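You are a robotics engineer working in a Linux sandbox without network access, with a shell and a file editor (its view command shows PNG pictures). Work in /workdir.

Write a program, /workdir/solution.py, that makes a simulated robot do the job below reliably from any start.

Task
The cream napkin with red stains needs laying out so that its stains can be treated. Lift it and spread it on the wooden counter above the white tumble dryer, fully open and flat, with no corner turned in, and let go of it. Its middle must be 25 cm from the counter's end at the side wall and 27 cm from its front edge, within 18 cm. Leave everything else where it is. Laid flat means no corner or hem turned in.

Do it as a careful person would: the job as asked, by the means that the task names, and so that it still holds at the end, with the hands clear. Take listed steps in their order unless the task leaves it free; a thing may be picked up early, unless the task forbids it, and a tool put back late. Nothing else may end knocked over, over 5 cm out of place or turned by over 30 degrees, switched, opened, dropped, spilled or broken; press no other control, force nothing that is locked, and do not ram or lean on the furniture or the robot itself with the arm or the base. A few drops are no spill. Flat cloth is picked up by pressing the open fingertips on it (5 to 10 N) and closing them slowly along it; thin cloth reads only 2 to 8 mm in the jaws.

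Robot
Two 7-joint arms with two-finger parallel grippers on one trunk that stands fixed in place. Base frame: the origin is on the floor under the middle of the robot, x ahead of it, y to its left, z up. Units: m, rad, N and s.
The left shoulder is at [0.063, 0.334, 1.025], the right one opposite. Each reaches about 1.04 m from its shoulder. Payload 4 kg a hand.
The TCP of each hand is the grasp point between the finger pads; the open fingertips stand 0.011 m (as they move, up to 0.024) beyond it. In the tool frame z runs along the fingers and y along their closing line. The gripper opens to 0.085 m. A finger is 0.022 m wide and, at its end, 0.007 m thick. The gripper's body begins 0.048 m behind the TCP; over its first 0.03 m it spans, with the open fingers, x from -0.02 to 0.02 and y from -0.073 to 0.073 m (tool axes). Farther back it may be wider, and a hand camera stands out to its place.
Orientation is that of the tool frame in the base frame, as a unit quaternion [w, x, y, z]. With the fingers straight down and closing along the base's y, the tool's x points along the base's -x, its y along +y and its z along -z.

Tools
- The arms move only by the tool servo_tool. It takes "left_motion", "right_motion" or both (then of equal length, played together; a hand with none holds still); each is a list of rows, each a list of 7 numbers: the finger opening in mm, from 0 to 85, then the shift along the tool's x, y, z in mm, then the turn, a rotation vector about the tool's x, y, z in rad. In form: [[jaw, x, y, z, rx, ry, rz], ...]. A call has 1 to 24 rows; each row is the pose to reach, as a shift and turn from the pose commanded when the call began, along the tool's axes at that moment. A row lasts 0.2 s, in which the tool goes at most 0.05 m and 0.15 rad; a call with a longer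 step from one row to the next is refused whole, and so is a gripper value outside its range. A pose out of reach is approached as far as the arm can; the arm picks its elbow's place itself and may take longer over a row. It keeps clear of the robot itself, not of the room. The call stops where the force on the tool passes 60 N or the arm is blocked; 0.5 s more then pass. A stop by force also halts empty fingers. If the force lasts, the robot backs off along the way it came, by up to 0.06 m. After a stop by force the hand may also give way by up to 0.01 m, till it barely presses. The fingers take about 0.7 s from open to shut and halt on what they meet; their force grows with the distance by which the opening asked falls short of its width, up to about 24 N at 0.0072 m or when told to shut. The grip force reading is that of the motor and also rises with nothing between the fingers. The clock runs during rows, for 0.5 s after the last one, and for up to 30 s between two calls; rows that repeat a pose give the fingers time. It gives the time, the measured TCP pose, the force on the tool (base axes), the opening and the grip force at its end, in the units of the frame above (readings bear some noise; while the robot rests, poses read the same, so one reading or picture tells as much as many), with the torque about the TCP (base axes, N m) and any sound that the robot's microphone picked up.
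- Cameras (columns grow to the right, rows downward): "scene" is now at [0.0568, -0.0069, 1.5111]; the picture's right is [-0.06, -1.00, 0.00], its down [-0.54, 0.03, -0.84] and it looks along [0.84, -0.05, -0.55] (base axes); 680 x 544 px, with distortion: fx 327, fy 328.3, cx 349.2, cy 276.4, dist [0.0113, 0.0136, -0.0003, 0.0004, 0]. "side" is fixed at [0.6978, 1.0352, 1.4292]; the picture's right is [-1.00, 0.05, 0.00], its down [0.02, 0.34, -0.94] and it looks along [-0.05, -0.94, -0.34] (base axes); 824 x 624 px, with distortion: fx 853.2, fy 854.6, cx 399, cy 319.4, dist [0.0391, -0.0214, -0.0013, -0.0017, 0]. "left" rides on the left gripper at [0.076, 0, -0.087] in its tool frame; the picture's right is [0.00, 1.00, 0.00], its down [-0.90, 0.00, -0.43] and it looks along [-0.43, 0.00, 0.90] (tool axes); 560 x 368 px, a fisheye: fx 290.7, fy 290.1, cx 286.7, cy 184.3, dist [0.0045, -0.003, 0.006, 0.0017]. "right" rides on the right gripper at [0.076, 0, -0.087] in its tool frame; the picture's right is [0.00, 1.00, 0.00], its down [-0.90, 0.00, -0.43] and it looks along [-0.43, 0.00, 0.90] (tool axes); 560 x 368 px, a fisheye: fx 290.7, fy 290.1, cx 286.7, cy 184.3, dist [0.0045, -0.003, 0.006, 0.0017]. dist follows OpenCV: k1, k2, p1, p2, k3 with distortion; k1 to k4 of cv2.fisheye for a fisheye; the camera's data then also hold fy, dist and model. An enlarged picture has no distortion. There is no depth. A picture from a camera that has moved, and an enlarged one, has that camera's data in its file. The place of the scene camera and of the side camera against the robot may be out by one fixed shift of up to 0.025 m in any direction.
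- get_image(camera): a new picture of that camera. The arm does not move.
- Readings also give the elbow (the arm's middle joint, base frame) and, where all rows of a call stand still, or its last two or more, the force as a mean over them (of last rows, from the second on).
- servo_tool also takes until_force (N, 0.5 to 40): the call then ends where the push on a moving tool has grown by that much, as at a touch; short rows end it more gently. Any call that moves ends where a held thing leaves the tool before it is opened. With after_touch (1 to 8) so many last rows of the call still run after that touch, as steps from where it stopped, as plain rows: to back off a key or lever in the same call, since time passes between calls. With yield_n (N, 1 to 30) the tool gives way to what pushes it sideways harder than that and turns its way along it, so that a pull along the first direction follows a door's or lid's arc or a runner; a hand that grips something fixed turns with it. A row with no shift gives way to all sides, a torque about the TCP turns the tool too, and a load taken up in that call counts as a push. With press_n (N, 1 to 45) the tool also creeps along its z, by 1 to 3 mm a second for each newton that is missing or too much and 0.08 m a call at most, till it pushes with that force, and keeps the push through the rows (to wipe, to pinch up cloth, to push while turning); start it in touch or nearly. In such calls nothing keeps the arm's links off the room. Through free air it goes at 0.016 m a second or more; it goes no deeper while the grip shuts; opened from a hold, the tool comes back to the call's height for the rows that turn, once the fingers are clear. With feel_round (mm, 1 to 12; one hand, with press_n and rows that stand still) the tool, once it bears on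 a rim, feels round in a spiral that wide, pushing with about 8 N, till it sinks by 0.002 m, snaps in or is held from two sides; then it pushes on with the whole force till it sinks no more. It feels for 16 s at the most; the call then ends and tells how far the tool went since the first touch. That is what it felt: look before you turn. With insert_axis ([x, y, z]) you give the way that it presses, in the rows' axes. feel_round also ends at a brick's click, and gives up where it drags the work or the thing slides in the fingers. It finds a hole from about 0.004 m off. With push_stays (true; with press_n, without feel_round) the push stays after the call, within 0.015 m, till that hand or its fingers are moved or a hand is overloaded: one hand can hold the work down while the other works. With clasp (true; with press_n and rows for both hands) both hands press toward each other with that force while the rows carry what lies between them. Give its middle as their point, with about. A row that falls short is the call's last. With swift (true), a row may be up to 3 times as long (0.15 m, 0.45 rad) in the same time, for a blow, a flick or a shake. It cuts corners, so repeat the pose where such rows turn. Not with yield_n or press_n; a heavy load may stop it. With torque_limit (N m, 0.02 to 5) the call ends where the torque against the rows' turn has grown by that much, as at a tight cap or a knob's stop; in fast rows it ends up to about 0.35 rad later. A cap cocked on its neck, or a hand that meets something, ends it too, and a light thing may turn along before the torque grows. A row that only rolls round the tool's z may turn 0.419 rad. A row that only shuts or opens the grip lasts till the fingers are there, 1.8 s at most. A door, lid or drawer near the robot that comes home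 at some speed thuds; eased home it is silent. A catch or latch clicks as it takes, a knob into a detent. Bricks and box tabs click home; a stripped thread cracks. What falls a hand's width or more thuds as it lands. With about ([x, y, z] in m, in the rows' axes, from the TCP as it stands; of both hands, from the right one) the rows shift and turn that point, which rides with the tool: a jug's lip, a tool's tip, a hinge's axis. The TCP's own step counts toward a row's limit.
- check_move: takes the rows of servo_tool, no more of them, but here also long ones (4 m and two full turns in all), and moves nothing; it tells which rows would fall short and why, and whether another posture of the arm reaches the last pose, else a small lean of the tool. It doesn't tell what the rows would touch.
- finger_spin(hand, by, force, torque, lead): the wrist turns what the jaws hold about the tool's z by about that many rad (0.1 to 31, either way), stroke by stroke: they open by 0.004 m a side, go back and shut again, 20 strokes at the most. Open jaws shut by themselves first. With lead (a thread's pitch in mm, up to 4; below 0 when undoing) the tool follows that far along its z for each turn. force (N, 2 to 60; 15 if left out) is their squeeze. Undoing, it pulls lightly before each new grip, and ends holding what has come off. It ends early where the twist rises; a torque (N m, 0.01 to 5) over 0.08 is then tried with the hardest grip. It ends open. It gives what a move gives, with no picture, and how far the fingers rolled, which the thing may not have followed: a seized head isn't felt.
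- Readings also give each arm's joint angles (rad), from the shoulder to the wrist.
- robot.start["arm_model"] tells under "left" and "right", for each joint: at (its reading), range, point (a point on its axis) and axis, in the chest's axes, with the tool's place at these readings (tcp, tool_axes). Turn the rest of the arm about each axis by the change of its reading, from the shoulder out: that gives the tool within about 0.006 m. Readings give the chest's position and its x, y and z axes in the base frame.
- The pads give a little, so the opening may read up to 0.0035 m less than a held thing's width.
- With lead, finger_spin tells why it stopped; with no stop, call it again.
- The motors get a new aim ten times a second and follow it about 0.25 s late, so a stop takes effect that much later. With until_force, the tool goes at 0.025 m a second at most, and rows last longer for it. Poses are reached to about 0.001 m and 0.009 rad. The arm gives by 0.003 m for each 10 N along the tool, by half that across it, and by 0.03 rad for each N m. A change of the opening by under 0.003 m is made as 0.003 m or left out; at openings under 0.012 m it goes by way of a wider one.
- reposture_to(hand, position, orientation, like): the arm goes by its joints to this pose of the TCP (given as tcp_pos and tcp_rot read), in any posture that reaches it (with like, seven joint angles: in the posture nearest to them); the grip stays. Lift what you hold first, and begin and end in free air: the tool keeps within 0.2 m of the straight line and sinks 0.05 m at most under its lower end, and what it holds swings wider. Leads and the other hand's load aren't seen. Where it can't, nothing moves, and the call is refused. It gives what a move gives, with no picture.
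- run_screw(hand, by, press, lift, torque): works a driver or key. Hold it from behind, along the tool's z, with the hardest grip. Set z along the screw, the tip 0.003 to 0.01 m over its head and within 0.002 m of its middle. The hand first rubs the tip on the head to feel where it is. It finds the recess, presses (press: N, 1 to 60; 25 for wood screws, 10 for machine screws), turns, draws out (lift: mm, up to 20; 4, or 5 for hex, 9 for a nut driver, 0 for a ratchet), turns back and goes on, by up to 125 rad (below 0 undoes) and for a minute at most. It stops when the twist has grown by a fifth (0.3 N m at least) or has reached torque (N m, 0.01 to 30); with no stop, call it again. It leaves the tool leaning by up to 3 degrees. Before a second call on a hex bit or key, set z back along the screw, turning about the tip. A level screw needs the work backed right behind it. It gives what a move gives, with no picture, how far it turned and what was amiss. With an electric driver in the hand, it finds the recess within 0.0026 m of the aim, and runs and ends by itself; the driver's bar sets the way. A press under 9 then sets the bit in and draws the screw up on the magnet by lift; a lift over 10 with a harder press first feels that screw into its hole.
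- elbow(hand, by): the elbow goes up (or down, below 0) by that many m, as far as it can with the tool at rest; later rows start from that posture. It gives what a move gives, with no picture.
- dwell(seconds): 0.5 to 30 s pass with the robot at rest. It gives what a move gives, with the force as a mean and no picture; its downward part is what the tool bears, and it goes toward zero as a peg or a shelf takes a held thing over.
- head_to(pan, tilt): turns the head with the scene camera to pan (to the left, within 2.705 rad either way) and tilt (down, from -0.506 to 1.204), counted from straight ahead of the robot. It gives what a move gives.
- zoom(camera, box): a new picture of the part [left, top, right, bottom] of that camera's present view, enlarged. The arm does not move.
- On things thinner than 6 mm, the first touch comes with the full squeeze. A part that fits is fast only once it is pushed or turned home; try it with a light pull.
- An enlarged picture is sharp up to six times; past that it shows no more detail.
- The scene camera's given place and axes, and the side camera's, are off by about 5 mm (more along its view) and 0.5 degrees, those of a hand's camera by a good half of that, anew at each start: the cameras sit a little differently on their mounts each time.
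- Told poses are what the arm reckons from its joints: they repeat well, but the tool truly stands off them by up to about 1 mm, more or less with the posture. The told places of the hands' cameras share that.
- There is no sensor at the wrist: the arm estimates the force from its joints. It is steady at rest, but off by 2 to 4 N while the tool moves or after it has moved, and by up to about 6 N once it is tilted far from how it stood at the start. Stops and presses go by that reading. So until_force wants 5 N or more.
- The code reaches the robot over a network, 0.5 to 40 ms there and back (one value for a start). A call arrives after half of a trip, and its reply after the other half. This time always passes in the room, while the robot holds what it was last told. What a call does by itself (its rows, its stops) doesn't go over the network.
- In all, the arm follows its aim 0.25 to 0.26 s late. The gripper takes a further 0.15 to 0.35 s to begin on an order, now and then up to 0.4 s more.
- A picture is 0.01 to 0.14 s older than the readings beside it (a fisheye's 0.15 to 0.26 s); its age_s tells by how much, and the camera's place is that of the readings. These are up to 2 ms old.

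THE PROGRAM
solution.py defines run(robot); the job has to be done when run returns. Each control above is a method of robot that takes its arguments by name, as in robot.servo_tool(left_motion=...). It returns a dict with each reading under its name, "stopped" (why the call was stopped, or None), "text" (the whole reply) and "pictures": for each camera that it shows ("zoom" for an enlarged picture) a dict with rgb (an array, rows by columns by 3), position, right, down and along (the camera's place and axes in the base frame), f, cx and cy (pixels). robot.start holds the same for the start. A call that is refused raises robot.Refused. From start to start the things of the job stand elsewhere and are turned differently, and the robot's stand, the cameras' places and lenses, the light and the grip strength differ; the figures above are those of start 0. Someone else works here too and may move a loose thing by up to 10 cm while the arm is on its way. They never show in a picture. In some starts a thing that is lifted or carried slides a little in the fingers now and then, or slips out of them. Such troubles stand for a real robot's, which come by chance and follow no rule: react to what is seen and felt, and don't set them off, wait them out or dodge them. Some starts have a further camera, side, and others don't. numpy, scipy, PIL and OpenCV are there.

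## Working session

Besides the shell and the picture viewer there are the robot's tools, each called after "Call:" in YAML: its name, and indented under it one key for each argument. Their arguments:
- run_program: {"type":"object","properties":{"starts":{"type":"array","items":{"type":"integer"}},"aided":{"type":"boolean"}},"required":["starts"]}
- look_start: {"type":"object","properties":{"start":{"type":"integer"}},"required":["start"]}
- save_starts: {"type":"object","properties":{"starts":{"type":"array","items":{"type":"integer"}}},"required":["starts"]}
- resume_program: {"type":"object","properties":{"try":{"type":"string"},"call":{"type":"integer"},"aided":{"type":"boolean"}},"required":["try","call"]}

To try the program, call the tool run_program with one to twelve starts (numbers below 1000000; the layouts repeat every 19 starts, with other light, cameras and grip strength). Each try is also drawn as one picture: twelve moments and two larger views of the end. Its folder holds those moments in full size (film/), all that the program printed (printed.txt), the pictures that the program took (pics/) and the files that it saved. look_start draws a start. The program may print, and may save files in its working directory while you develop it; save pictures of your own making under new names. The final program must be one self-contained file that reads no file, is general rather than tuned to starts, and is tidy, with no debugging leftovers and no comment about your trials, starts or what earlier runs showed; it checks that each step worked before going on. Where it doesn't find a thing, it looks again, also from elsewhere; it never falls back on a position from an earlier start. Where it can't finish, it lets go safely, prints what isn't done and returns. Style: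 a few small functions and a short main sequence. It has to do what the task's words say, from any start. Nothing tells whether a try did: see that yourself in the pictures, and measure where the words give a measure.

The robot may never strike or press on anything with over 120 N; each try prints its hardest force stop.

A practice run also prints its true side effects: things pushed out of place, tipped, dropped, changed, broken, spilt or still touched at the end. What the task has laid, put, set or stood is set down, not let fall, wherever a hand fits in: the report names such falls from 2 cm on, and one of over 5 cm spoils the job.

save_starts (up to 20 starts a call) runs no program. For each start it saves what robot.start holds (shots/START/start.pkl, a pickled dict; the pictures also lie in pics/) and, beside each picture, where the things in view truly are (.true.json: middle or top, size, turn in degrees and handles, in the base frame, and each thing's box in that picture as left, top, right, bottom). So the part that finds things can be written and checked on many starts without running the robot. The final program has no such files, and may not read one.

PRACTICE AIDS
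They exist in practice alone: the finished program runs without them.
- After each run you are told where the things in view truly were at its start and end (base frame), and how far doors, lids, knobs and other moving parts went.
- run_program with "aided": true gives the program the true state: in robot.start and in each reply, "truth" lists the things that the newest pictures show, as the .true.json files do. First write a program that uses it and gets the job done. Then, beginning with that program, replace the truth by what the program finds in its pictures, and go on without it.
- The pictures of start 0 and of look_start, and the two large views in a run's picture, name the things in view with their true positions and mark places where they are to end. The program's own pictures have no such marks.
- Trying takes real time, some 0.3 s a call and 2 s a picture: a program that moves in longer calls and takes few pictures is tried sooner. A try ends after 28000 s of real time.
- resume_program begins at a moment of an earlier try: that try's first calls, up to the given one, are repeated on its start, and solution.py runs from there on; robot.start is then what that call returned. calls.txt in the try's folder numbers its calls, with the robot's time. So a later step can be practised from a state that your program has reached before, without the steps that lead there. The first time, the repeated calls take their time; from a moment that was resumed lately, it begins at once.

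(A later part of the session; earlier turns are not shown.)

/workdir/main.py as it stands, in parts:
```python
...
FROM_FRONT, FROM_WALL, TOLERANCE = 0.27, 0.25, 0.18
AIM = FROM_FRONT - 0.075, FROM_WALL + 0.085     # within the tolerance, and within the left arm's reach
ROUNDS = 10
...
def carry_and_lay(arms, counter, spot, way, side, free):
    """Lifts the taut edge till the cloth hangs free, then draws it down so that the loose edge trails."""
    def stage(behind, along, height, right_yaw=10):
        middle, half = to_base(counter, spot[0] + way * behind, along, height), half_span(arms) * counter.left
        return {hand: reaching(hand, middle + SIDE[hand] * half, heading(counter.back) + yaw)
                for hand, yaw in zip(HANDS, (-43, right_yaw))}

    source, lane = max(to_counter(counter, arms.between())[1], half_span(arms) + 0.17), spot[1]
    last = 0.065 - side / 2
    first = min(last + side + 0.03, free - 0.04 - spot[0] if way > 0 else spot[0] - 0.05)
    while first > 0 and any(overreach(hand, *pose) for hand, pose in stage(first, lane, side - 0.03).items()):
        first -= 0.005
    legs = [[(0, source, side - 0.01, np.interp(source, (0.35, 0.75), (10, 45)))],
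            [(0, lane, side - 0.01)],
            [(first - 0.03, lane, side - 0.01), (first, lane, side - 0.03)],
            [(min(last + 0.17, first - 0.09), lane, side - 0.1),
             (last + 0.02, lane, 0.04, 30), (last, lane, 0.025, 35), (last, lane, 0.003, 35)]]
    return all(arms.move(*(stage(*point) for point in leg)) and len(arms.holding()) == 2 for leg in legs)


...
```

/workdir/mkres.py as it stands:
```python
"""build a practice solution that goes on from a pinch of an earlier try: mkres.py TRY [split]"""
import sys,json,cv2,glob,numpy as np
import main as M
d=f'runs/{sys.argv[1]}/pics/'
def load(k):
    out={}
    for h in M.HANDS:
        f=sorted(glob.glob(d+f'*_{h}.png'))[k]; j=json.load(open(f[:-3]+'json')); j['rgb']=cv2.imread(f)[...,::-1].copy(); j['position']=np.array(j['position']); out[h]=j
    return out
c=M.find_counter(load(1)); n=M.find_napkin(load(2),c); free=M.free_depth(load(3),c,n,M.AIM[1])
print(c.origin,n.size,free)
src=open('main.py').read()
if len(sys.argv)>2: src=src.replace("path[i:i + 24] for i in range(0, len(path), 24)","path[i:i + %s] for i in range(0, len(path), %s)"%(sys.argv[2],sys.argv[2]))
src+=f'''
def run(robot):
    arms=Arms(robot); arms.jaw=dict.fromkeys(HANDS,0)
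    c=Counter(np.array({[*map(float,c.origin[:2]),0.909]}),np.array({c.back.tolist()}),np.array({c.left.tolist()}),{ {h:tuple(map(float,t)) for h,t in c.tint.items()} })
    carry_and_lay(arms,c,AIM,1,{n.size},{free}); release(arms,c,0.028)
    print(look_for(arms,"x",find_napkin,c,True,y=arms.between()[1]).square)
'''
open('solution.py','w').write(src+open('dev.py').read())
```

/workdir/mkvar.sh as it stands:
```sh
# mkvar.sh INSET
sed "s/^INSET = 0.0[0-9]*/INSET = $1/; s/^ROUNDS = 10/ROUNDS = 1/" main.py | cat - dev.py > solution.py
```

View /tmp/ends.png

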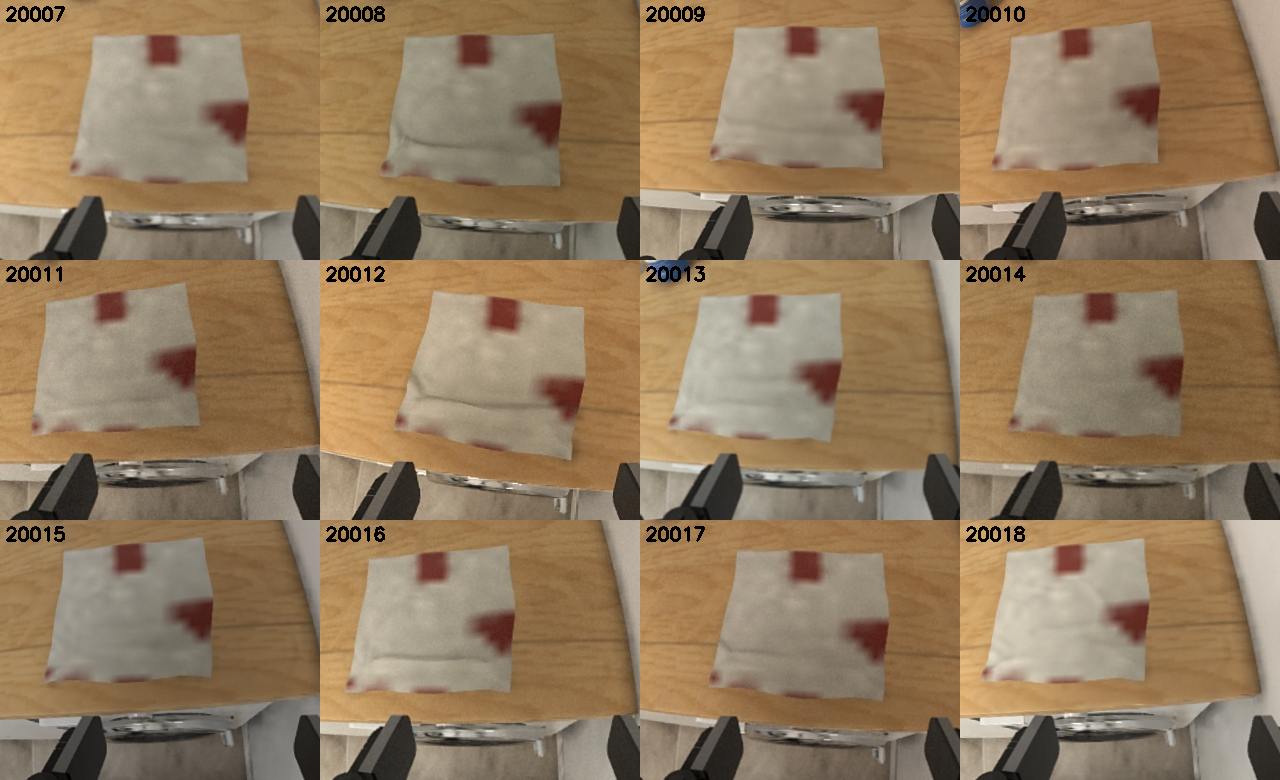

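```bash
cd /workdir && sed -i 's/min(last + 0.17, first - 0.09)/min(last + 0.185, first - 0.09)/; s/(last + 0.02, lane, 0.04, 30)/(last + 0.04, lane, 0.04, 30)/; s/FROM_FRONT - 0.075, FROM_WALL + 0.085 /FROM_FRONT - 0.08, FROM_WALL + 0.09   /' main.py && diff main_v7.py main.py; bash mkvar.sh 0.042
```

```text
9c9
< AIM = FROM_FRONT - 0.075, FROM_WALL + 0.085     # within the tolerance, and within the left arm's reach
---
> AIM = FROM_FRONT - 0.08, FROM_WALL + 0.09       # within the tolerance, and within the left arm's reach
401,402c401,402
<             [(min(last + 0.17, first - 0.09), lane, side - 0.1),
<              (last + 0.02, lane, 0.04, 30), (last, lane, 0.025, 35), (last, lane, 0.003, 35)]]
---
>             [(min(last + 0.185, first - 0.09), lane, side - 0.1),
>              (last + 0.04, lane, 0.04, 30), (last, lane, 0.025, 35), (last, lane, 0.003, 35)]]
```

Call:
run_program:
  starts: [20008,20012,20016,20017,109,107]
  aided: true

```text
start 20008: the program ran to its end; ended at 83 s after 34 calls; force stops 0; side effects: none; picture: runs/031_start20008/film.png
truly, at the start (base frame, m): stained napkin middle [0.727, 0.254, 0.91], its own corners [[0.869, 0.425, 0.911], [0.568, 0.396, 0.911], [0.59, 0.093, 0.911], [0.892, 0.121, 0.911]], 100% lying open; folding space top [0.756, -0.317, 0.91], turned -92.0 degrees; utility light switch middle [0.147, -0.531, 1.15], turned to 20.0 degrees (shut 0.0, open 20.0); tumble dryer water tank middle [0.595, -0.032, 0.768], slid to 0.0 (shut 0.0, open 0.2)
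truly, at the end (base frame, m): stained napkin middle [0.683, -0.216, 0.911], its own corners [[0.838, -0.058, 0.911], [0.541, -0.064, 0.911], [0.534, -0.364, 0.916], [0.835, -0.362, 0.912]], 100% lying open; folding space top [0.756, -0.317, 0.91], turned -92.0 degrees; utility light switch middle [0.147, -0.531, 1.15], turned to 20.0 degrees (shut 0.0, open 20.0)
truly, parts that move: utility light switch turns from 0 (shut) to 20 (open) degrees: 20 at the start, 20 to 20 on the way, 20 at the end; tumble dryer water tank slides from 0 (shut) to 200 (open) mm: 0 at the start, 0 to 0 on the way, 0 at the end; iron heat dial turns from 0 (shut) to 270 (open) degrees: 0 at the start, 0 to 0 on the way, 0 at the end; tumble dryer program dial turns from 0 (shut) to 315 (open) degrees: -0 at the start, -0 to -0 on the way, -0 at the end; laundry cupboard right door turns from 0 (shut) to 100 (open) degrees: 0 at the start, 0 to 0 on the way, 0 at the end; tumble dryer power button slides from 0 (shut) to 2 (open) mm: -0 at the start, -0 to -0 on the way, -0 at the end; tumble dryer start button slides from 0 (shut) to 2 (open) mm: -0 at the start, -0 to -0 on the way, -0 at the end
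The napkin lies flat, its middle 12 cm from the place asked.

start 20012: the program ran to its end; ended at 89 s after 34 calls; force stops 0; side effects: none; picture: runs/031_start20012/film.png
truly, at the start (base frame, m): stained napkin middle [0.758, 0.213, 0.91], its own corners [[0.911, 0.374, 0.911], [0.609, 0.366, 0.911], [0.61, 0.062, 0.911], [0.913, 0.07, 0.911]], 100% lying open; folding space top [0.747, -0.358, 0.91], turned -96.0 degrees; utility light switch middle [0.125, -0.53, 1.15], turned to 20.0 degrees (shut 0.0, open 20.0)
truly, at the end (base frame, m): stained napkin middle [0.68, -0.254, 0.911], its own corners [[0.85, -0.115, 0.911], [0.554, -0.085, 0.911], [0.517, -0.38, 0.916], [0.814, -0.417, 0.911]], 100% lying open; folding space top [0.747, -0.358, 0.91], turned -96.0 degrees; utility light switch middle [0.125, -0.53, 1.15], turned to 20.0 degrees (shut 0.0, open 20.0)
truly, parts that move: utility light switch turns from 0 (shut) to 20 (open) degrees: 20 at the start, 20 to 20 on the way, 20 at the end; iron heat dial turns from 0 (shut) to 270 (open) degrees: 0 at the start, 0 to 0 on the way, 0 at the end; tumble dryer water tank slides from 0 (shut) to 200 (open) mm: 0 at the start, 0 to 0 on the way, 0 at the end; tumble dryer program dial turns from 0 (shut) to 315 (open) degrees: -0 at the start, -0 to -0 on the way, -0 at the end; laundry cupboard right door turns from 0 (shut) to 100 (open) degrees: 0 at the start, 0 to 0 on the way, 0 at the end; tumble dryer power button slides from 0 (shut) to 2 (open) mm: -0 at the start, -0 to -0 on the way, -0 at the end; tumble dryer start button slides from 0 (shut) to 2 (open) mm: -0 at the start, -0 to -0 on the way, -0 at the end
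The napkin lies flat, its middle 12 cm from the place asked.

start 20016: the program ran to its end; ended at 47 s after 21 calls; force stops 0; side effects: none; picture: runs/031_start20016/film.png
truly, at the start (base frame, m): stained napkin middle [0.716, 0.315, 0.91], its own corners [[0.847, 0.494, 0.911], [0.548, 0.446, 0.911], [0.59, 0.145, 0.911], [0.889, 0.193, 0.911]], 100% lying open; folding space top [0.783, -0.253, 0.91], turned -88.0 degrees; utility light switch middle [0.19, -0.507, 1.15], turned to 20.0 degrees (shut 0.0, open 20.0); tumble dryer program dial middle [0.526, -0.165, 0.776], turned to -0.0 degrees (shut 0.0, open 315.0)
truly, at the end (base frame, m): stained napkin middle [0.716, 0.315, 0.91], its own corners [[0.846, 0.495, 0.911], [0.547, 0.446, 0.911], [0.59, 0.145, 0.911], [0.889, 0.194, 0.911]], 100% lying open; folding space top [0.783, -0.253, 0.91], turned -88.0 degrees
truly, parts that move: utility light switch turns from 0 (shut) to 20 (open) degrees: 20 at the start, 20 to 20 on the way, 20 at the end; tumble dryer program dial turns from 0 (shut) to 315 (open) degrees: -0 at the start, -0 to -0 on the way, -0 at the end; iron heat dial turns from 0 (shut) to 270 (open) degrees: 0 at the start, 0 to 0 on the way, 0 at the end; tumble dryer water tank slides from 0 (shut) to 200 (open) mm: 0 at the start, 0 to 0 on the way, 0 at the end; laundry cupboard right door turns from 0 (shut) to 100 (open) degrees: 0 at the start, 0 to 0 on the way, 0 at the end
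Not done: the napkin does not lie flat in its place; its middle is 55 cm from it.

start 20017: the program ran to its end; ended at 80 s after 34 calls; force stops 0; side effects: none; picture: runs/031_start20017/film.png
truly, at the start (base frame, m): stained napkin middle [0.752, 0.231, 0.91], its own corners [[0.896, 0.399, 0.911], [0.595, 0.376, 0.911], [0.612, 0.072, 0.911], [0.914, 0.096, 0.911]], 100% lying open; folding space top [0.772, -0.34, 0.91], turned -93.0 degrees; utility light switch middle [0.16, -0.545, 1.15], turned to 20.0 degrees (shut 0.0, open 20.0)
truly, at the end (base frame, m): stained napkin middle [0.696, -0.237, 0.911], its own corners [[0.861, -0.089, 0.911], [0.563, -0.076, 0.912], [0.539, -0.374, 0.914], [0.838, -0.392, 0.911]], 100% lying open; folding space top [0.772, -0.34, 0.91], turned -93.0 degrees; utility light switch middle [0.16, -0.545, 1.15], turned to 20.0 degrees (shut 0.0, open 20.0)
truly, parts that move: utility light switch turns from 0 (shut) to 20 (open) degrees: 20 at the start, 20 to 20 on the way, 20 at the end; iron heat dial turns from 0 (shut) to 270 (open) degrees: 0 at the start, 0 to 0 on the way, 0 at the end; tumble dryer water tank slides from 0 (shut) to 200 (open) mm: 0 at the start, 0 to 0 on the way, 0 at the end; tumble dryer program dial turns from 0 (shut) to 315 (open) degrees: -0 at the start, -0 to -0 on the way, -0 at the end; laundry cupboard right door turns from 0 (shut) to 100 (open) degrees: 0 at the start, 0 to 0 on the way, 0 at the end; tumble dryer power button slides from 0 (shut) to 2 (open) mm: -0 at the start, -0 to -0 on the way, -0 at the end; tumble dryer start button slides from 0 (shut) to 2 (open) mm: -0 at the start, -0 to -0 on the way, -0 at the end
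The napkin lies flat, its middle 12 cm from the place asked.

start 109: the program ran to its end; ended at 84 s after 34 calls; force stops 0; side effects: none; picture: runs/031_start109/film.png
truly, at the start (base frame, m): stained napkin middle [0.728, 0.213, 0.91], its own corners [[0.873, 0.38, 0.911], [0.572, 0.358, 0.911], [0.587, 0.055, 0.911], [0.889, 0.077, 0.911]], 100% lying open; folding space top [0.745, -0.359, 0.91], turned -93.0 degrees; utility light switch middle [0.132, -0.56, 1.15], turned to 20.0 degrees (shut 0.0, open 20.0); tumble dryer water tank middle [0.59, -0.07, 0.768], slid to 0.0 (shut 0.0, open 0.2)
truly, at the end (base frame, m): stained napkin middle [0.67, -0.266, 0.911], its own corners [[0.837, -0.12, 0.911], [0.535, -0.108, 0.911], [0.512, -0.404, 0.914], [0.811, -0.423, 0.911]], 100% lying open; folding space top [0.745, -0.359, 0.91], turned -93.0 degrees; utility light switch middle [0.132, -0.56, 1.15], turned to 20.0 degrees (shut 0.0, open 20.0)
truly, parts that move: utility light switch turns from 0 (shut) to 20 (open) degrees: 20 at the start, 20 to 20 on the way, 20 at the end; tumble dryer water tank slides from 0 (shut) to 200 (open) mm: 0 at the start, 0 to 0 on the way, 0 at the end; iron heat dial turns from 0 (shut) to 270 (open) degrees: 0 at the start, 0 to 0 on the way, 0 at the end; tumble dryer program dial turns from 0 (shut) to 315 (open) degrees: -0 at the start, -0 to -0 on the way, -0 at the end; laundry cupboard right door turns from 0 (shut) to 100 (open) degrees: 0 at the start, 0 to 0 on the way, 0 at the end; iron socket switch turns from 0 (shut) to 20 (open) degrees: 20 at the start, 20 to 20 on the way, 20 at the end; tumble dryer power button slides from 0 (shut) to 2 (open) mm: -0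 at the start, -0 to -0 on the way, -0 at the end; tumble dryer start button slides from 0 (shut) to 2 (open) mm: -0 at the start, -0 to -0 on the way, -0 at the end
The napkin lies flat, its middle 12 cm from the place asked.

start 107: the program ran to its end; ended at 80 s after 34 calls; force stops 0; side effects: none; picture: runs/031_start107/film.png
truly, at the start (base frame, m): stained napkin middle [0.726, 0.177, 0.91], its own corners [[0.873, 0.344, 0.911], [0.571, 0.323, 0.911], [0.585, 0.02, 0.911], [0.887, 0.04, 0.911]], 100% lying open; folding space top [0.741, -0.394, 0.91], turned -94.0 degrees; utility light switch middle [0.127, -0.593, 1.15], turned to 20.0 degrees (shut 0.0, open 20.0); tumble dryer program dial middle [0.493, -0.283, 0.776], turned to -0.0 degrees (shut 0.0, open 315.0); tumble dryer power button middle [0.491, -0.438, 0.76], slid to -0.0 (shut 0.0, open 0.002); tumble dryer water tank middle [0.587, -0.105, 0.768], slid to 0.0 (shut 0.0, open 0.2)
truly, at the end (base frame, m): stained napkin middle [0.665, -0.299, 0.911], its own corners [[0.835, -0.157, 0.911], [0.536, -0.133, 0.917], [0.502, -0.428, 0.911], [0.802, -0.459, 0.911]], 100% lying open; folding space top [0.741, -0.394, 0.91], turned -94.0 degrees
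truly, parts that move: utility light switch turns from 0 (shut) to 20 (open) degrees: 20 at the start, 20 to 20 on the way, 20 at the end; tumble dryer program dial turns from 0 (shut) to 315 (open) degrees: -0 at the start, -0 to -0 on the way, -0 at the end; tumble dryer power button slides from 0 (shut) to 2 (open) mm: -0 at the start, -0 to -0 on the way, -0 at the end; tumble dryer water tank slides from 0 (shut) to 200 (open) mm: 0 at the start, 0 to 0 on the way, 0 at the end; iron heat dial turns from 0 (shut) to 270 (open) degrees: 0 at the start, 0 to 0 on the way, 0 at the end; laundry cupboard right door turns from 0 (shut) to 100 (open) degrees: 0 at the start, 0 to 0 on the way, 0 at the end; iron socket switch turns from 0 (shut) to 20 (open) degrees: 20 at the start, 20 to 20 on the way, 20 at the end; tumble dryer start button slides from 0 (shut) to 2 (open) mm: -0 at the start, -0 to -0 on the way, -0 at the end
The napkin lies flat, its middle 11 cm from the place asked.
```

```bash
cd /workdir && python t_pinch.py 031; grep -n "> touch\|> find_counter" runs/031_start20016/log.txt | cut -c1-110; for d in runs/031_*; do echo ${d#runs/} $(grep '^     T' $d/log.txt | tail -1 | grep -o 'top [0-9.]*'); done; python mkres.py 021_start6005
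```

```text
107	l deep 27 in 33	r deep 35 in 37	['1.0']	['0.974']
109	l deep 25 in 35	r deep 37 in 29	['1.0']	['0.972']
20008	l deep 35 in 29	r deep 35 in 33	['1.0']	['0.974']
20012	l deep 32 in 36	r deep 34 in 34	['1.0']	['0.964']
20016	l deep -67 in -12	r deep -125 in -80	['1.0']	['0.968']
20017	l deep 32 in 33	r deep 35 in 35	['1.0']	['0.970']
11:   > find_counter: Counter(origin=array([ 0.522, -0.49 ,  0.923]), back=array([ 0.999,  0.033, -0.   ]), le
41:   > touch: np.False_
031_start107 top 0.917
031_start109 top 0.918
031_start20008 top 0.92
031_start20012 top 0.916
031_start20016 top 0.912
031_start20017 top 0.917
[ 0.4778036 -0.5576712  0.906    ] 0.29758360169874953 0.5903390414879544
```

View /tmp/ends.png

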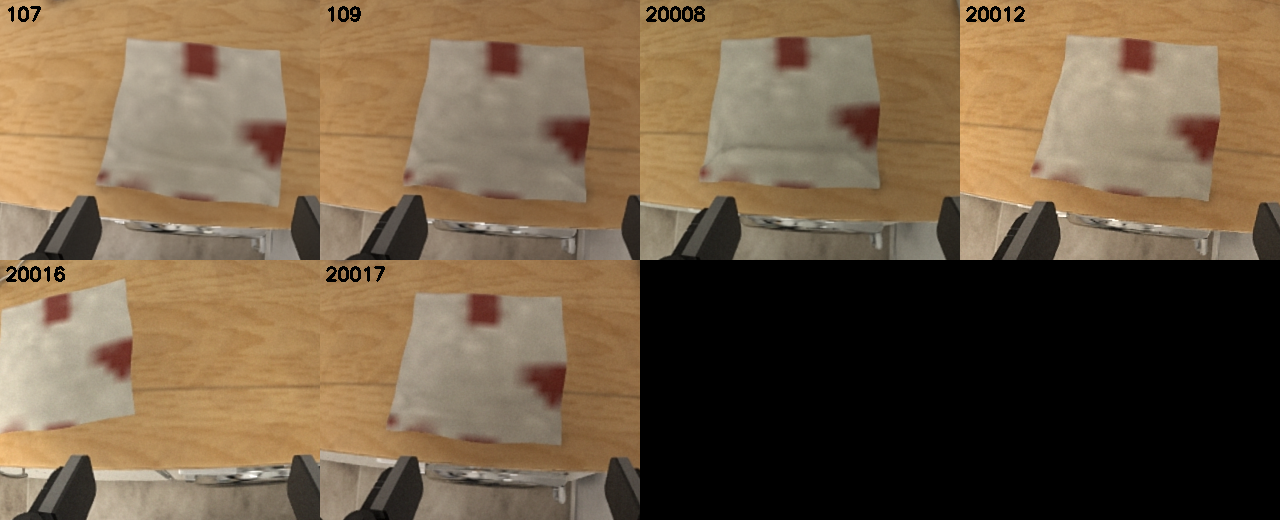

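Call:
resume_program:
  try: "021_start6005"
  call: 20
  aided: true

```text
start 6005: the program ran to its end; ended at 85 s after 14 calls; force stops 0; side effects: none; picture: runs/032_start6005/film.png
truly, at the start (base frame, m): stained napkin middle [0.727, 0.254, 0.91], its own corners [[0.869, 0.425, 0.911], [0.568, 0.397, 0.911], [0.59, 0.094, 0.911], [0.892, 0.122, 0.911]], 100% lying open; folding space top [0.756, -0.316, 0.91], turned -92.0 degrees; tumble dryer program dial middle [0.506, -0.212, 0.776], turned to -0.0 degrees (shut 0.0, open 315.0); tumble dryer power button middle [0.508, -0.367, 0.76], slid to -0.0 (shut 0.0, open 0.002)
truly, at the end (base frame, m): stained napkin middle [0.678, -0.225, 0.911], its own corners [[0.836, -0.069, 0.911], [0.537, -0.07, 0.916], [0.528, -0.368, 0.914], [0.828, -0.373, 0.911]], 100% lying open; folding space top [0.756, -0.316, 0.91], turned -92.0 degrees
truly, parts that move: tumble dryer program dial turns from 0 (shut) to 315 (open) degrees: -0 at the start, -0 to -0 on the way, -0 at the end; tumble dryer power button slides from 0 (shut) to 2 (open) mm: -0 at the start, -0 to -0 on the way, -0 at the end; tumble dryer water tank slides from 0 (shut) to 200 (open) mm: 0 at the start, 0 to 0 on the way, 0 at the end; tumble dryer start button slides from 0 (shut) to 2 (open) mm: -0 at the start, -0 to -0 on the way, -0 at the end
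0.9750821482652381
```

```bash
cd /workdir && cp main.py main_v8.py && cp main.py solution.py && python -c "
print([(s,s%19) for s in [40000+1001*i for i in range(19)]])"
```

```text
[(40000, 5), (41001, 18), (42002, 12), (43003, 6), (44004, 0), (45005, 13), (46006, 7), (47007, 1), (48008, 14), (49009, 8), (50010, 2), (51011, 15), (52012, 9), (53013, 3), (54014, 16), (55015, 10), (56016, 4), (57017, 17), (58018, 11)]
```

Call:
run_program:
  starts: [40000,41001,42002,43003,44004,45005,46006,47007,48008,49009]

```text
start 40000: the program ran to its end; ended at 83 s after 34 calls; force stops 0; side effects: none; picture: runs/033_start40000/film.png
truly, at the start (base frame, m): stained napkin middle [0.758, 0.213, 0.91], its own corners [[0.911, 0.374, 0.911], [0.609, 0.366, 0.911], [0.61, 0.062, 0.911], [0.913, 0.07, 0.911]], 100% lying open; folding space top [0.747, -0.358, 0.91], turned -96.0 degrees; tumble dryer water tank middle [0.606, -0.063, 0.768], slid to 0.0 (shut 0.0, open 0.2)
truly, at the end (base frame, m): stained napkin middle [0.682, -0.255, 0.911], its own corners [[0.852, -0.112, 0.911], [0.553, -0.091, 0.916], [0.52, -0.388, 0.916], [0.82, -0.415, 0.911]], 100% lying open; folding space top [0.747, -0.358, 0.91], turned -96.0 degrees
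truly, parts that move: tumble dryer water tank slides from 0 (shut) to 200 (open) mm: 0 at the start, 0 to 0 on the way, 0 at the end; iron heat dial turns from 0 (shut) to 270 (open) degrees: 0 at the start, 0 to 0 on the way, 0 at the end; tumble dryer program dial turns from 0 (shut) to 315 (open) degrees: -0 at the start, -0 to -0 on the way, -0 at the end; laundry cupboard right door turns from 0 (shut) to 100 (open) degrees: 0 at the start, 0 to 0 on the way, 0 at the end; tumble dryer power button slides from 0 (shut) to 2 (open) mm: -0 at the start, -0 to -0 on the way, -0 at the end; tumble dryer start button slides from 0 (shut) to 2 (open) mm: -0 at the start, -0 to -0 on the way, -0 at the end
The napkin lies flat, its middle 12 cm from the place asked.

start 41001: the program ran to its end; ended at 83 s after 34 calls; force stops 0; side effects: none; picture: runs/033_start41001/film.png
truly, at the start (base frame, m): stained napkin middle [0.695, 0.318, 0.91], its own corners [[0.819, 0.502, 0.911], [0.522, 0.443, 0.911], [0.576, 0.143, 0.911], [0.872, 0.203, 0.911]], 100% lying open; folding space top [0.783, -0.247, 0.91], turned -86.0 degrees; utility light switch middle [0.2, -0.523, 1.15], turned to 20.0 degrees (shut 0.0, open 20.0); tumble dryer water tank middle [0.594, 0.02, 0.768], slid to 0.0 (shut 0.0, open 0.2)
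truly, at the end (base frame, m): stained napkin middle [0.696, -0.164, 0.911], its own corners [[0.843, 0.003, 0.911], [0.542, -0.021, 0.911], [0.555, -0.314, 0.915], [0.856, -0.301, 0.911]], 100% lying open; folding space top [0.783, -0.247, 0.91], turned -86.0 degrees; utility light switch middle [0.2, -0.523, 1.15], turned to 20.0 degrees (shut 0.0, open 20.0)
truly, parts that move: utility light switch turns from 0 (shut) to 20 (open) degrees: 20 at the start, 20 to 20 on the way, 20 at the end; tumble dryer water tank slides from 0 (shut) to 200 (open) mm: 0 at the start, 0 to 0 on the way, 0 at the end; iron heat dial turns from 0 (shut) to 270 (open) degrees: 0 at the start, 0 to 0 on the way, 0 at the end; tumble dryer program dial turns from 0 (shut) to 315 (open) degrees: -0 at the start, -0 to -0 on the way, -0 at the end; laundry cupboard right door turns from 0 (shut) to 100 (open) degrees: 0 at the start, 0 to 0 on the way, 0 at the end; tumble dryer power button slides from 0 (shut) to 2 (open) mm: -0 at the start, -0 to -0 on the way, -0 at the end; tumble dryer start button slides from 0 (shut) to 2 (open) mm: -0 at the start, -0 to -0 on the way, -0 at the end
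The napkin lies flat, its middle 12 cm from the place asked.

start 42002: the program ran to its end; ended at 86 s after 34 calls; force stops 0; side effects: none; picture: runs/033_start42002/film.png
truly, at the start (base frame, m): stained napkin middle [0.726, 0.177, 0.91], its own corners [[0.873, 0.344, 0.911], [0.571, 0.323, 0.911], [0.585, 0.02, 0.911], [0.887, 0.04, 0.911]], 100% lying open; folding space top [0.741, -0.394, 0.91], turned -94.0 degrees; tumble dryer program dial middle [0.493, -0.283, 0.776], turned to -0.0 degrees (shut 0.0, open 315.0); utility light switch middle [0.127, -0.593, 1.15], turned to 20.0 degrees (shut 0.0, open 20.0)
truly, at the end (base frame, m): stained napkin middle [0.665, -0.284, 0.911], its own corners [[0.833, -0.14, 0.911], [0.537, -0.119, 0.92], [0.506, -0.413, 0.911], [0.805, -0.442, 0.911]], 100% lying open; folding space top [0.741, -0.394, 0.91], turned -94.0 degrees
truly, parts that move: tumble dryer program dial turns from 0 (shut) to 315 (open) degrees: -0 at the start, -0 to -0 on the way, -0 at the end; utility light switch turns from 0 (shut) to 20 (open) degrees: 20 at the start, 20 to 20 on the way, 20 at the end; iron heat dial turns from 0 (shut) to 270 (open) degrees: 0 at the start, 0 to 0 on the way, 0 at the end; tumble dryer water tank slides from 0 (shut) to 200 (open) mm: 0 at the start, 0 to 0 on the way, 0 at the end; laundry cupboard right door turns from 0 (shut) to 100 (open) degrees: 0 at the start, 0 to 0 on the way, 0 at the end; tumble dryer power button slides from 0 (shut) to 2 (open) mm: -0 at the start, -0 to -0 on the way, -0 at the end; tumble dryer start button slides from 0 (shut) to 2 (open) mm: -0 at the start, -0 to -0 on the way, -0 at the end
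The napkin lies flat, its middle 12 cm from the place asked.

start 43003: the program ran to its end; ended at 90 s after 34 calls; force stops 0; side effects: none; picture: runs/033_start43003/film.png
truly, at the start (base frame, m): stained napkin middle [0.727, 0.305, 0.91], its own corners [[0.865, 0.479, 0.911], [0.565, 0.443, 0.911], [0.594, 0.141, 0.911], [0.895, 0.176, 0.911]], 100% lying open; folding space top [0.77, -0.265, 0.91], turned -91.0 degrees; tumble dryer program dial middle [0.517, -0.166, 0.776], turned to -0.0 degrees (shut 0.0, open 315.0); tumble dryer power button middle [0.523, -0.321, 0.76], slid to -0.0 (shut 0.0, open 0.002)
truly, at the end (base frame, m): stained napkin middle [0.686, -0.163, 0.911], its own corners [[0.847, -0.011, 0.911], [0.548, -0.004, 0.917], [0.532, -0.3, 0.911], [0.832, -0.315, 0.912]], 100% lying open; folding space top [0.77, -0.265, 0.91], turned -91.0 degrees
truly, parts that move: tumble dryer program dial turns from 0 (shut) to 315 (open) degrees: -0 at the start, -0 to -0 on the way, -0 at the end; tumble dryer power button slides from 0 (shut) to 2 (open) mm: -0 at the start, -0 to -0 on the way, -0 at the end; iron heat dial turns from 0 (shut) to 270 (open) degrees: 0 at the start, 0 to 0 on the way, 0 at the end; tumble dryer water tank slides from 0 (shut) to 200 (open) mm: 0 at the start, 0 to 0 on the way, 0 at the end; laundry cupboard right door turns from 0 (shut) to 100 (open) degrees: 0 at the start, 0 to 0 on the way, 0 at the end; tumble dryer start button slides from 0 (shut) to 2 (open) mm: -0 at the start, -0 to -0 on the way, -0 at the end
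The napkin lies flat, its middle 12 cm from the place asked.

start 44004: the program ran to its end; ended at 85 s after 34 calls; force stops 0; side effects: none; picture: runs/033_start44004/film.png
truly, at the start (base frame, m): stained napkin middle [0.722, 0.229, 0.91], its own corners [[0.858, 0.404, 0.911], [0.558, 0.365, 0.911], [0.59, 0.063, 0.911], [0.891, 0.102, 0.911]], 100% lying open; folding space top [0.771, -0.341, 0.91], turned -90.0 degrees
truly, at the end (base frame, m): stained napkin middle [0.691, -0.242, 0.911], its own corners [[0.847, -0.084, 0.911], [0.546, -0.09, 0.914], [0.541, -0.386, 0.912], [0.843, -0.388, 0.911]], 100% lying open; folding space top [0.771, -0.341, 0.91], turned -90.0 degrees
truly, parts that move: iron heat dial turns from 0 (shut) to 270 (open) degrees: 0 at the start, 0 to 0 on the way, 0 at the end; tumble dryer water tank slides from 0 (shut) to 200 (open) mm: 0 at the start, 0 to 0 on the way, 0 at the end; tumble dryer program dial turns from 0 (shut) to 315 (open) degrees: -0 at the start, -0 to -0 on the way, -0 at the end; laundry cupboard right door turns from 0 (shut) to 100 (open) degrees: 0 at the start, 0 to 0 on the way, 0 at the end; tumble dryer power button slides from 0 (shut) to 2 (open) mm: -0 at the start, -0 to -0 on the way, -0 at the end; tumble dryer start button slides from 0 (shut) to 2 (open) mm: -0 at the start, -0 to -0 on the way, -0 at the end
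The napkin lies flat, its middle 11 cm from the place asked.

start 45005: the program ran to its end; ended at 81 s after 35 calls; force stops 0; side effects: none; picture: runs/033_start45005/film.png
truly, at the start (base frame, m): stained napkin middle [0.747, 0.212, 0.91], its own corners [[0.901, 0.372, 0.911], [0.598, 0.365, 0.911], [0.599, 0.062, 0.911], [0.901, 0.068, 0.911]], 100% lying open; folding space top [0.735, -0.359, 0.91], turned -96.0 degrees; utility light switch middle [0.112, -0.529, 1.15], turned to 20.0 degrees (shut 0.0, open 20.0)
truly, at the end (base frame, m): stained napkin middle [0.664, -0.248, 0.911], its own corners [[0.841, -0.116, 0.911], [0.543, -0.076, 0.911], [0.499, -0.366, 0.912], [0.792, -0.416, 0.911]], 100% lying open; folding space top [0.735, -0.359, 0.91], turned -96.0 degrees; utility light switch middle [0.112, -0.529, 1.15], turned to 20.0 degrees (shut 0.0, open 20.0)
truly, parts that move: utility light switch turns from 0 (shut) to 20 (open) degrees: 20 at the start, 20 to 20 on the way, 20 at the end; iron heat dial turns from 0 (shut) to 270 (open) degrees: 0 at the start, 0 to 0 on the way, 0 at the end; tumble dryer water tank slides from 0 (shut) to 200 (open) mm: 0 at the start, 0 to 0 on the way, 0 at the end; tumble dryer program dial turns from 0 (shut) to 315 (open) degrees: -0 at the start, -0 to -0 on the way, -0 at the end; laundry cupboard right door turns from 0 (shut) to 100 (open) degrees: 0 at the start, 0 to 0 on the way, 0 at the end; tumble dryer power button slides from 0 (shut) to 2 (open) mm: -0 at the start, -0 to -0 on the way, -0 at the end; tumble dryer start button slides from 0 (shut) to 2 (open) mm: -0 at the start, -0 to -0 on the way, -0 at the end
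The napkin lies flat, its middle 12 cm from the place asked.

start 46006: the program ran to its end; ended at 88 s after 34 calls; force stops 0; side effects: none; picture: runs/033_start46006/film.png
truly, at the start (base frame, m): stained napkin middle [0.72, 0.279, 0.91], its own corners [[0.852, 0.458, 0.911], [0.553, 0.412, 0.911], [0.593, 0.111, 0.911], [0.892, 0.157, 0.911]], 100% lying open; folding space top [0.782, -0.288, 0.91], turned -89.0 degrees
truly, at the end (base frame, m): stained napkin middle [0.705, -0.185, 0.911], its own corners [[0.856, -0.023, 0.911], [0.556, -0.037, 0.911], [0.56, -0.335, 0.911], [0.86, -0.327, 0.911]], 100% lying open; folding space top [0.782, -0.288, 0.91], turned -89.0 degrees
truly, parts that move: iron heat dial turns from 0 (shut) to 270 (open) degrees: 0 at the start, 0 to 0 on the way, 0 at the end; tumble dryer water tank slides from 0 (shut) to 200 (open) mm: 0 at the start, 0 to 0 on the way, 0 at the end; tumble dryer program dial turns from 0 (shut) to 315 (open) degrees: -0 at the start, -0 to -0 on the way, -0 at the end; laundry cupboard right door turns from 0 (shut) to 100 (open) degrees: 0 at the start, 0 to 0 on the way, 0 at the end; tumble dryer power button slides from 0 (shut) to 2 (open) mm: -0 at the start, -0 to -0 on the way, -0 at the end; tumble dryer start button slides from 0 (shut) to 2 (open) mm: -0 at the start, -0 to -0 on the way, -0 at the end
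The napkin lies flat, its middle 12 cm from the place asked.

start 47007: the program ran to its end; ended at 87 s after 35 calls; force stops 0; side effects: none; picture: runs/033_start47007/film.png
truly, at the start (base frame, m): stained napkin middle [0.727, 0.254, 0.91], its own corners [[0.869, 0.425, 0.911], [0.568, 0.396, 0.911], [0.59, 0.093, 0.911], [0.892, 0.121, 0.911]], 100% lying open; folding space top [0.756, -0.317, 0.91], turned -92.0 degrees; utility light switch middle [0.147, -0.531, 1.15], turned to 20.0 degrees (shut 0.0, open 20.0); tumble dryer water tank middle [0.595, -0.032, 0.768], slid to 0.0 (shut 0.0, open 0.2); tumble dryer program dial middle [0.506, -0.212, 0.776], turned to -0.0 degrees (shut 0.0, open 315.0); tumble dryer power button middle [0.508, -0.367, 0.76], slid to -0.0 (shut 0.0, open 0.002)
truly, at the end (base frame, m): stained napkin middle [0.681, -0.207, 0.911], its own corners [[0.839, -0.051, 0.911], [0.539, -0.052, 0.911], [0.531, -0.348, 0.914], [0.831, -0.355, 0.911]], 100% lying open; folding space top [0.756, -0.317, 0.91], turned -92.0 degrees; utility light switch middle [0.147, -0.531, 1.15], turned to 20.0 degrees (shut 0.0, open 20.0)
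truly, parts that move: utility light switch turns from 0 (shut) to 20 (open) degrees: 20 at the start, 20 to 20 on the way, 20 at the end; tumble dryer water tank slides from 0 (shut) to 200 (open) mm: 0 at the start, 0 to 0 on the way, 0 at the end; tumble dryer program dial turns from 0 (shut) to 315 (open) degrees: -0 at the start, -0 to -0 on the way, -0 at the end; tumble dryer power button slides from 0 (shut) to 2 (open) mm: -0 at the start, -0 to -0 on the way, -0 at the end; iron heat dial turns from 0 (shut) to 270 (open) degrees: 0 at the start, 0 to 0 on the way, 0 at the end; laundry cupboard right door turns from 0 (shut) to 100 (open) degrees: 0 at the start, 0 to 0 on the way, 0 at the end; iron socket switch turns from 0 (shut) to 20 (open) degrees: 20 at the start, 20 to 20 on the way, 20 at the end
The napkin lies flat, its middle 12 cm from the place asked.

start 48008: the program ran to its end; ended at 120 s after 51 calls; force stops 0; side effects: none; picture: runs/033_start48008/film.png
truly, at the start (base frame, m): stained napkin middle [0.728, 0.213, 0.91], its own corners [[0.873, 0.38, 0.911], [0.572, 0.358, 0.911], [0.587, 0.055, 0.911], [0.889, 0.077, 0.911]], 100% lying open; folding space top [0.745, -0.359, 0.91], turned -93.0 degrees; tumble dryer water tank middle [0.59, -0.07, 0.768], slid to 0.0 (shut 0.0, open 0.2)
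truly, at the end (base frame, m): stained napkin middle [0.674, -0.234, 0.911], its own corners [[0.835, -0.082, 0.911], [0.536, -0.077, 0.912], [0.521, -0.375, 0.915], [0.82, -0.386, 0.911]], 100% lying open; folding space top [0.745, -0.359, 0.91], turned -93.0 degrees
truly, parts that move: tumble dryer water tank slides from 0 (shut) to 200 (open) mm: 0 at the start, 0 to 0 on the way, 0 at the end; iron heat dial turns from 0 (shut) to 270 (open) degrees: 0 at the start, 0 to 0 on the way, 0 at the end; tumble dryer program dial turns from 0 (shut) to 315 (open) degrees: -0 at the start, -0 to -0 on the way, -0 at the end; laundry cupboard right door turns from 0 (shut) to 100 (open) degrees: 0 at the start, 0 to 0 on the way, 0 at the end; tumble dryer power button slides from 0 (shut) to 2 (open) mm: -0 at the start, -0 to -0 on the way, -0 at the end; tumble dryer start button slides from 0 (shut) to 2 (open) mm: -0 at the start, -0 to -0 on the way, -0 at the end
The napkin lies flat, its middle 13 cm from the place asked.

start 49009: the program ran to its end; ended at 117 s after 52 calls; force stops 0; side effects: none; picture: runs/033_start49009/film.png
truly, at the start (base frame, m): stained napkin middle [0.709, 0.308, 0.91], its own corners [[0.829, 0.495, 0.911], [0.533, 0.43, 0.911], [0.592, 0.132, 0.911], [0.888, 0.197, 0.911]], 100% lying open; folding space top [0.806, -0.254, 0.91], turned -85.0 degrees; utility light switch middle [0.228, -0.541, 1.15], turned to 20.0 degrees (shut 0.0, open 20.0); tumble dryer water tank middle [0.612, 0.009, 0.768], slid to 0.0 (shut 0.0, open 0.2)
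truly, at the end (base frame, m): stained napkin middle [0.714, -0.154, 0.911], its own corners [[0.856, 0.016, 0.911], [0.557, -0.014, 0.917], [0.578, -0.308, 0.916], [0.877, -0.287, 0.911]], 100% lying open; folding space top [0.806, -0.254, 0.91], turned -85.0 degrees; utility light switch middle [0.228, -0.541, 1.15], turned to 20.0 degrees (shut 0.0, open 20.0)
truly, parts that move: utility light switch turns from 0 (shut) to 20 (open) degrees: 20 at the start, 20 to 20 on the way, 20 at the end; tumble dryer water tank slides from 0 (shut) to 200 (open) mm: 0 at the start, 0 to 0 on the way, 0 at the end; iron heat dial turns from 0 (shut) to 270 (open) degrees: 0 at the start, 0 to 0 on the way, 0 at the end; tumble dryer program dial turns from 0 (shut) to 315 (open) degrees: -0 at the start, -0 to -0 on the way, -0 at the end; laundry cupboard right door turns from 0 (shut) to 100 (open) degrees: 0 at the start, 0 to 0 on the way, 0 at the end
The napkin lies flat, its middle 12 cm from the place asked.
```

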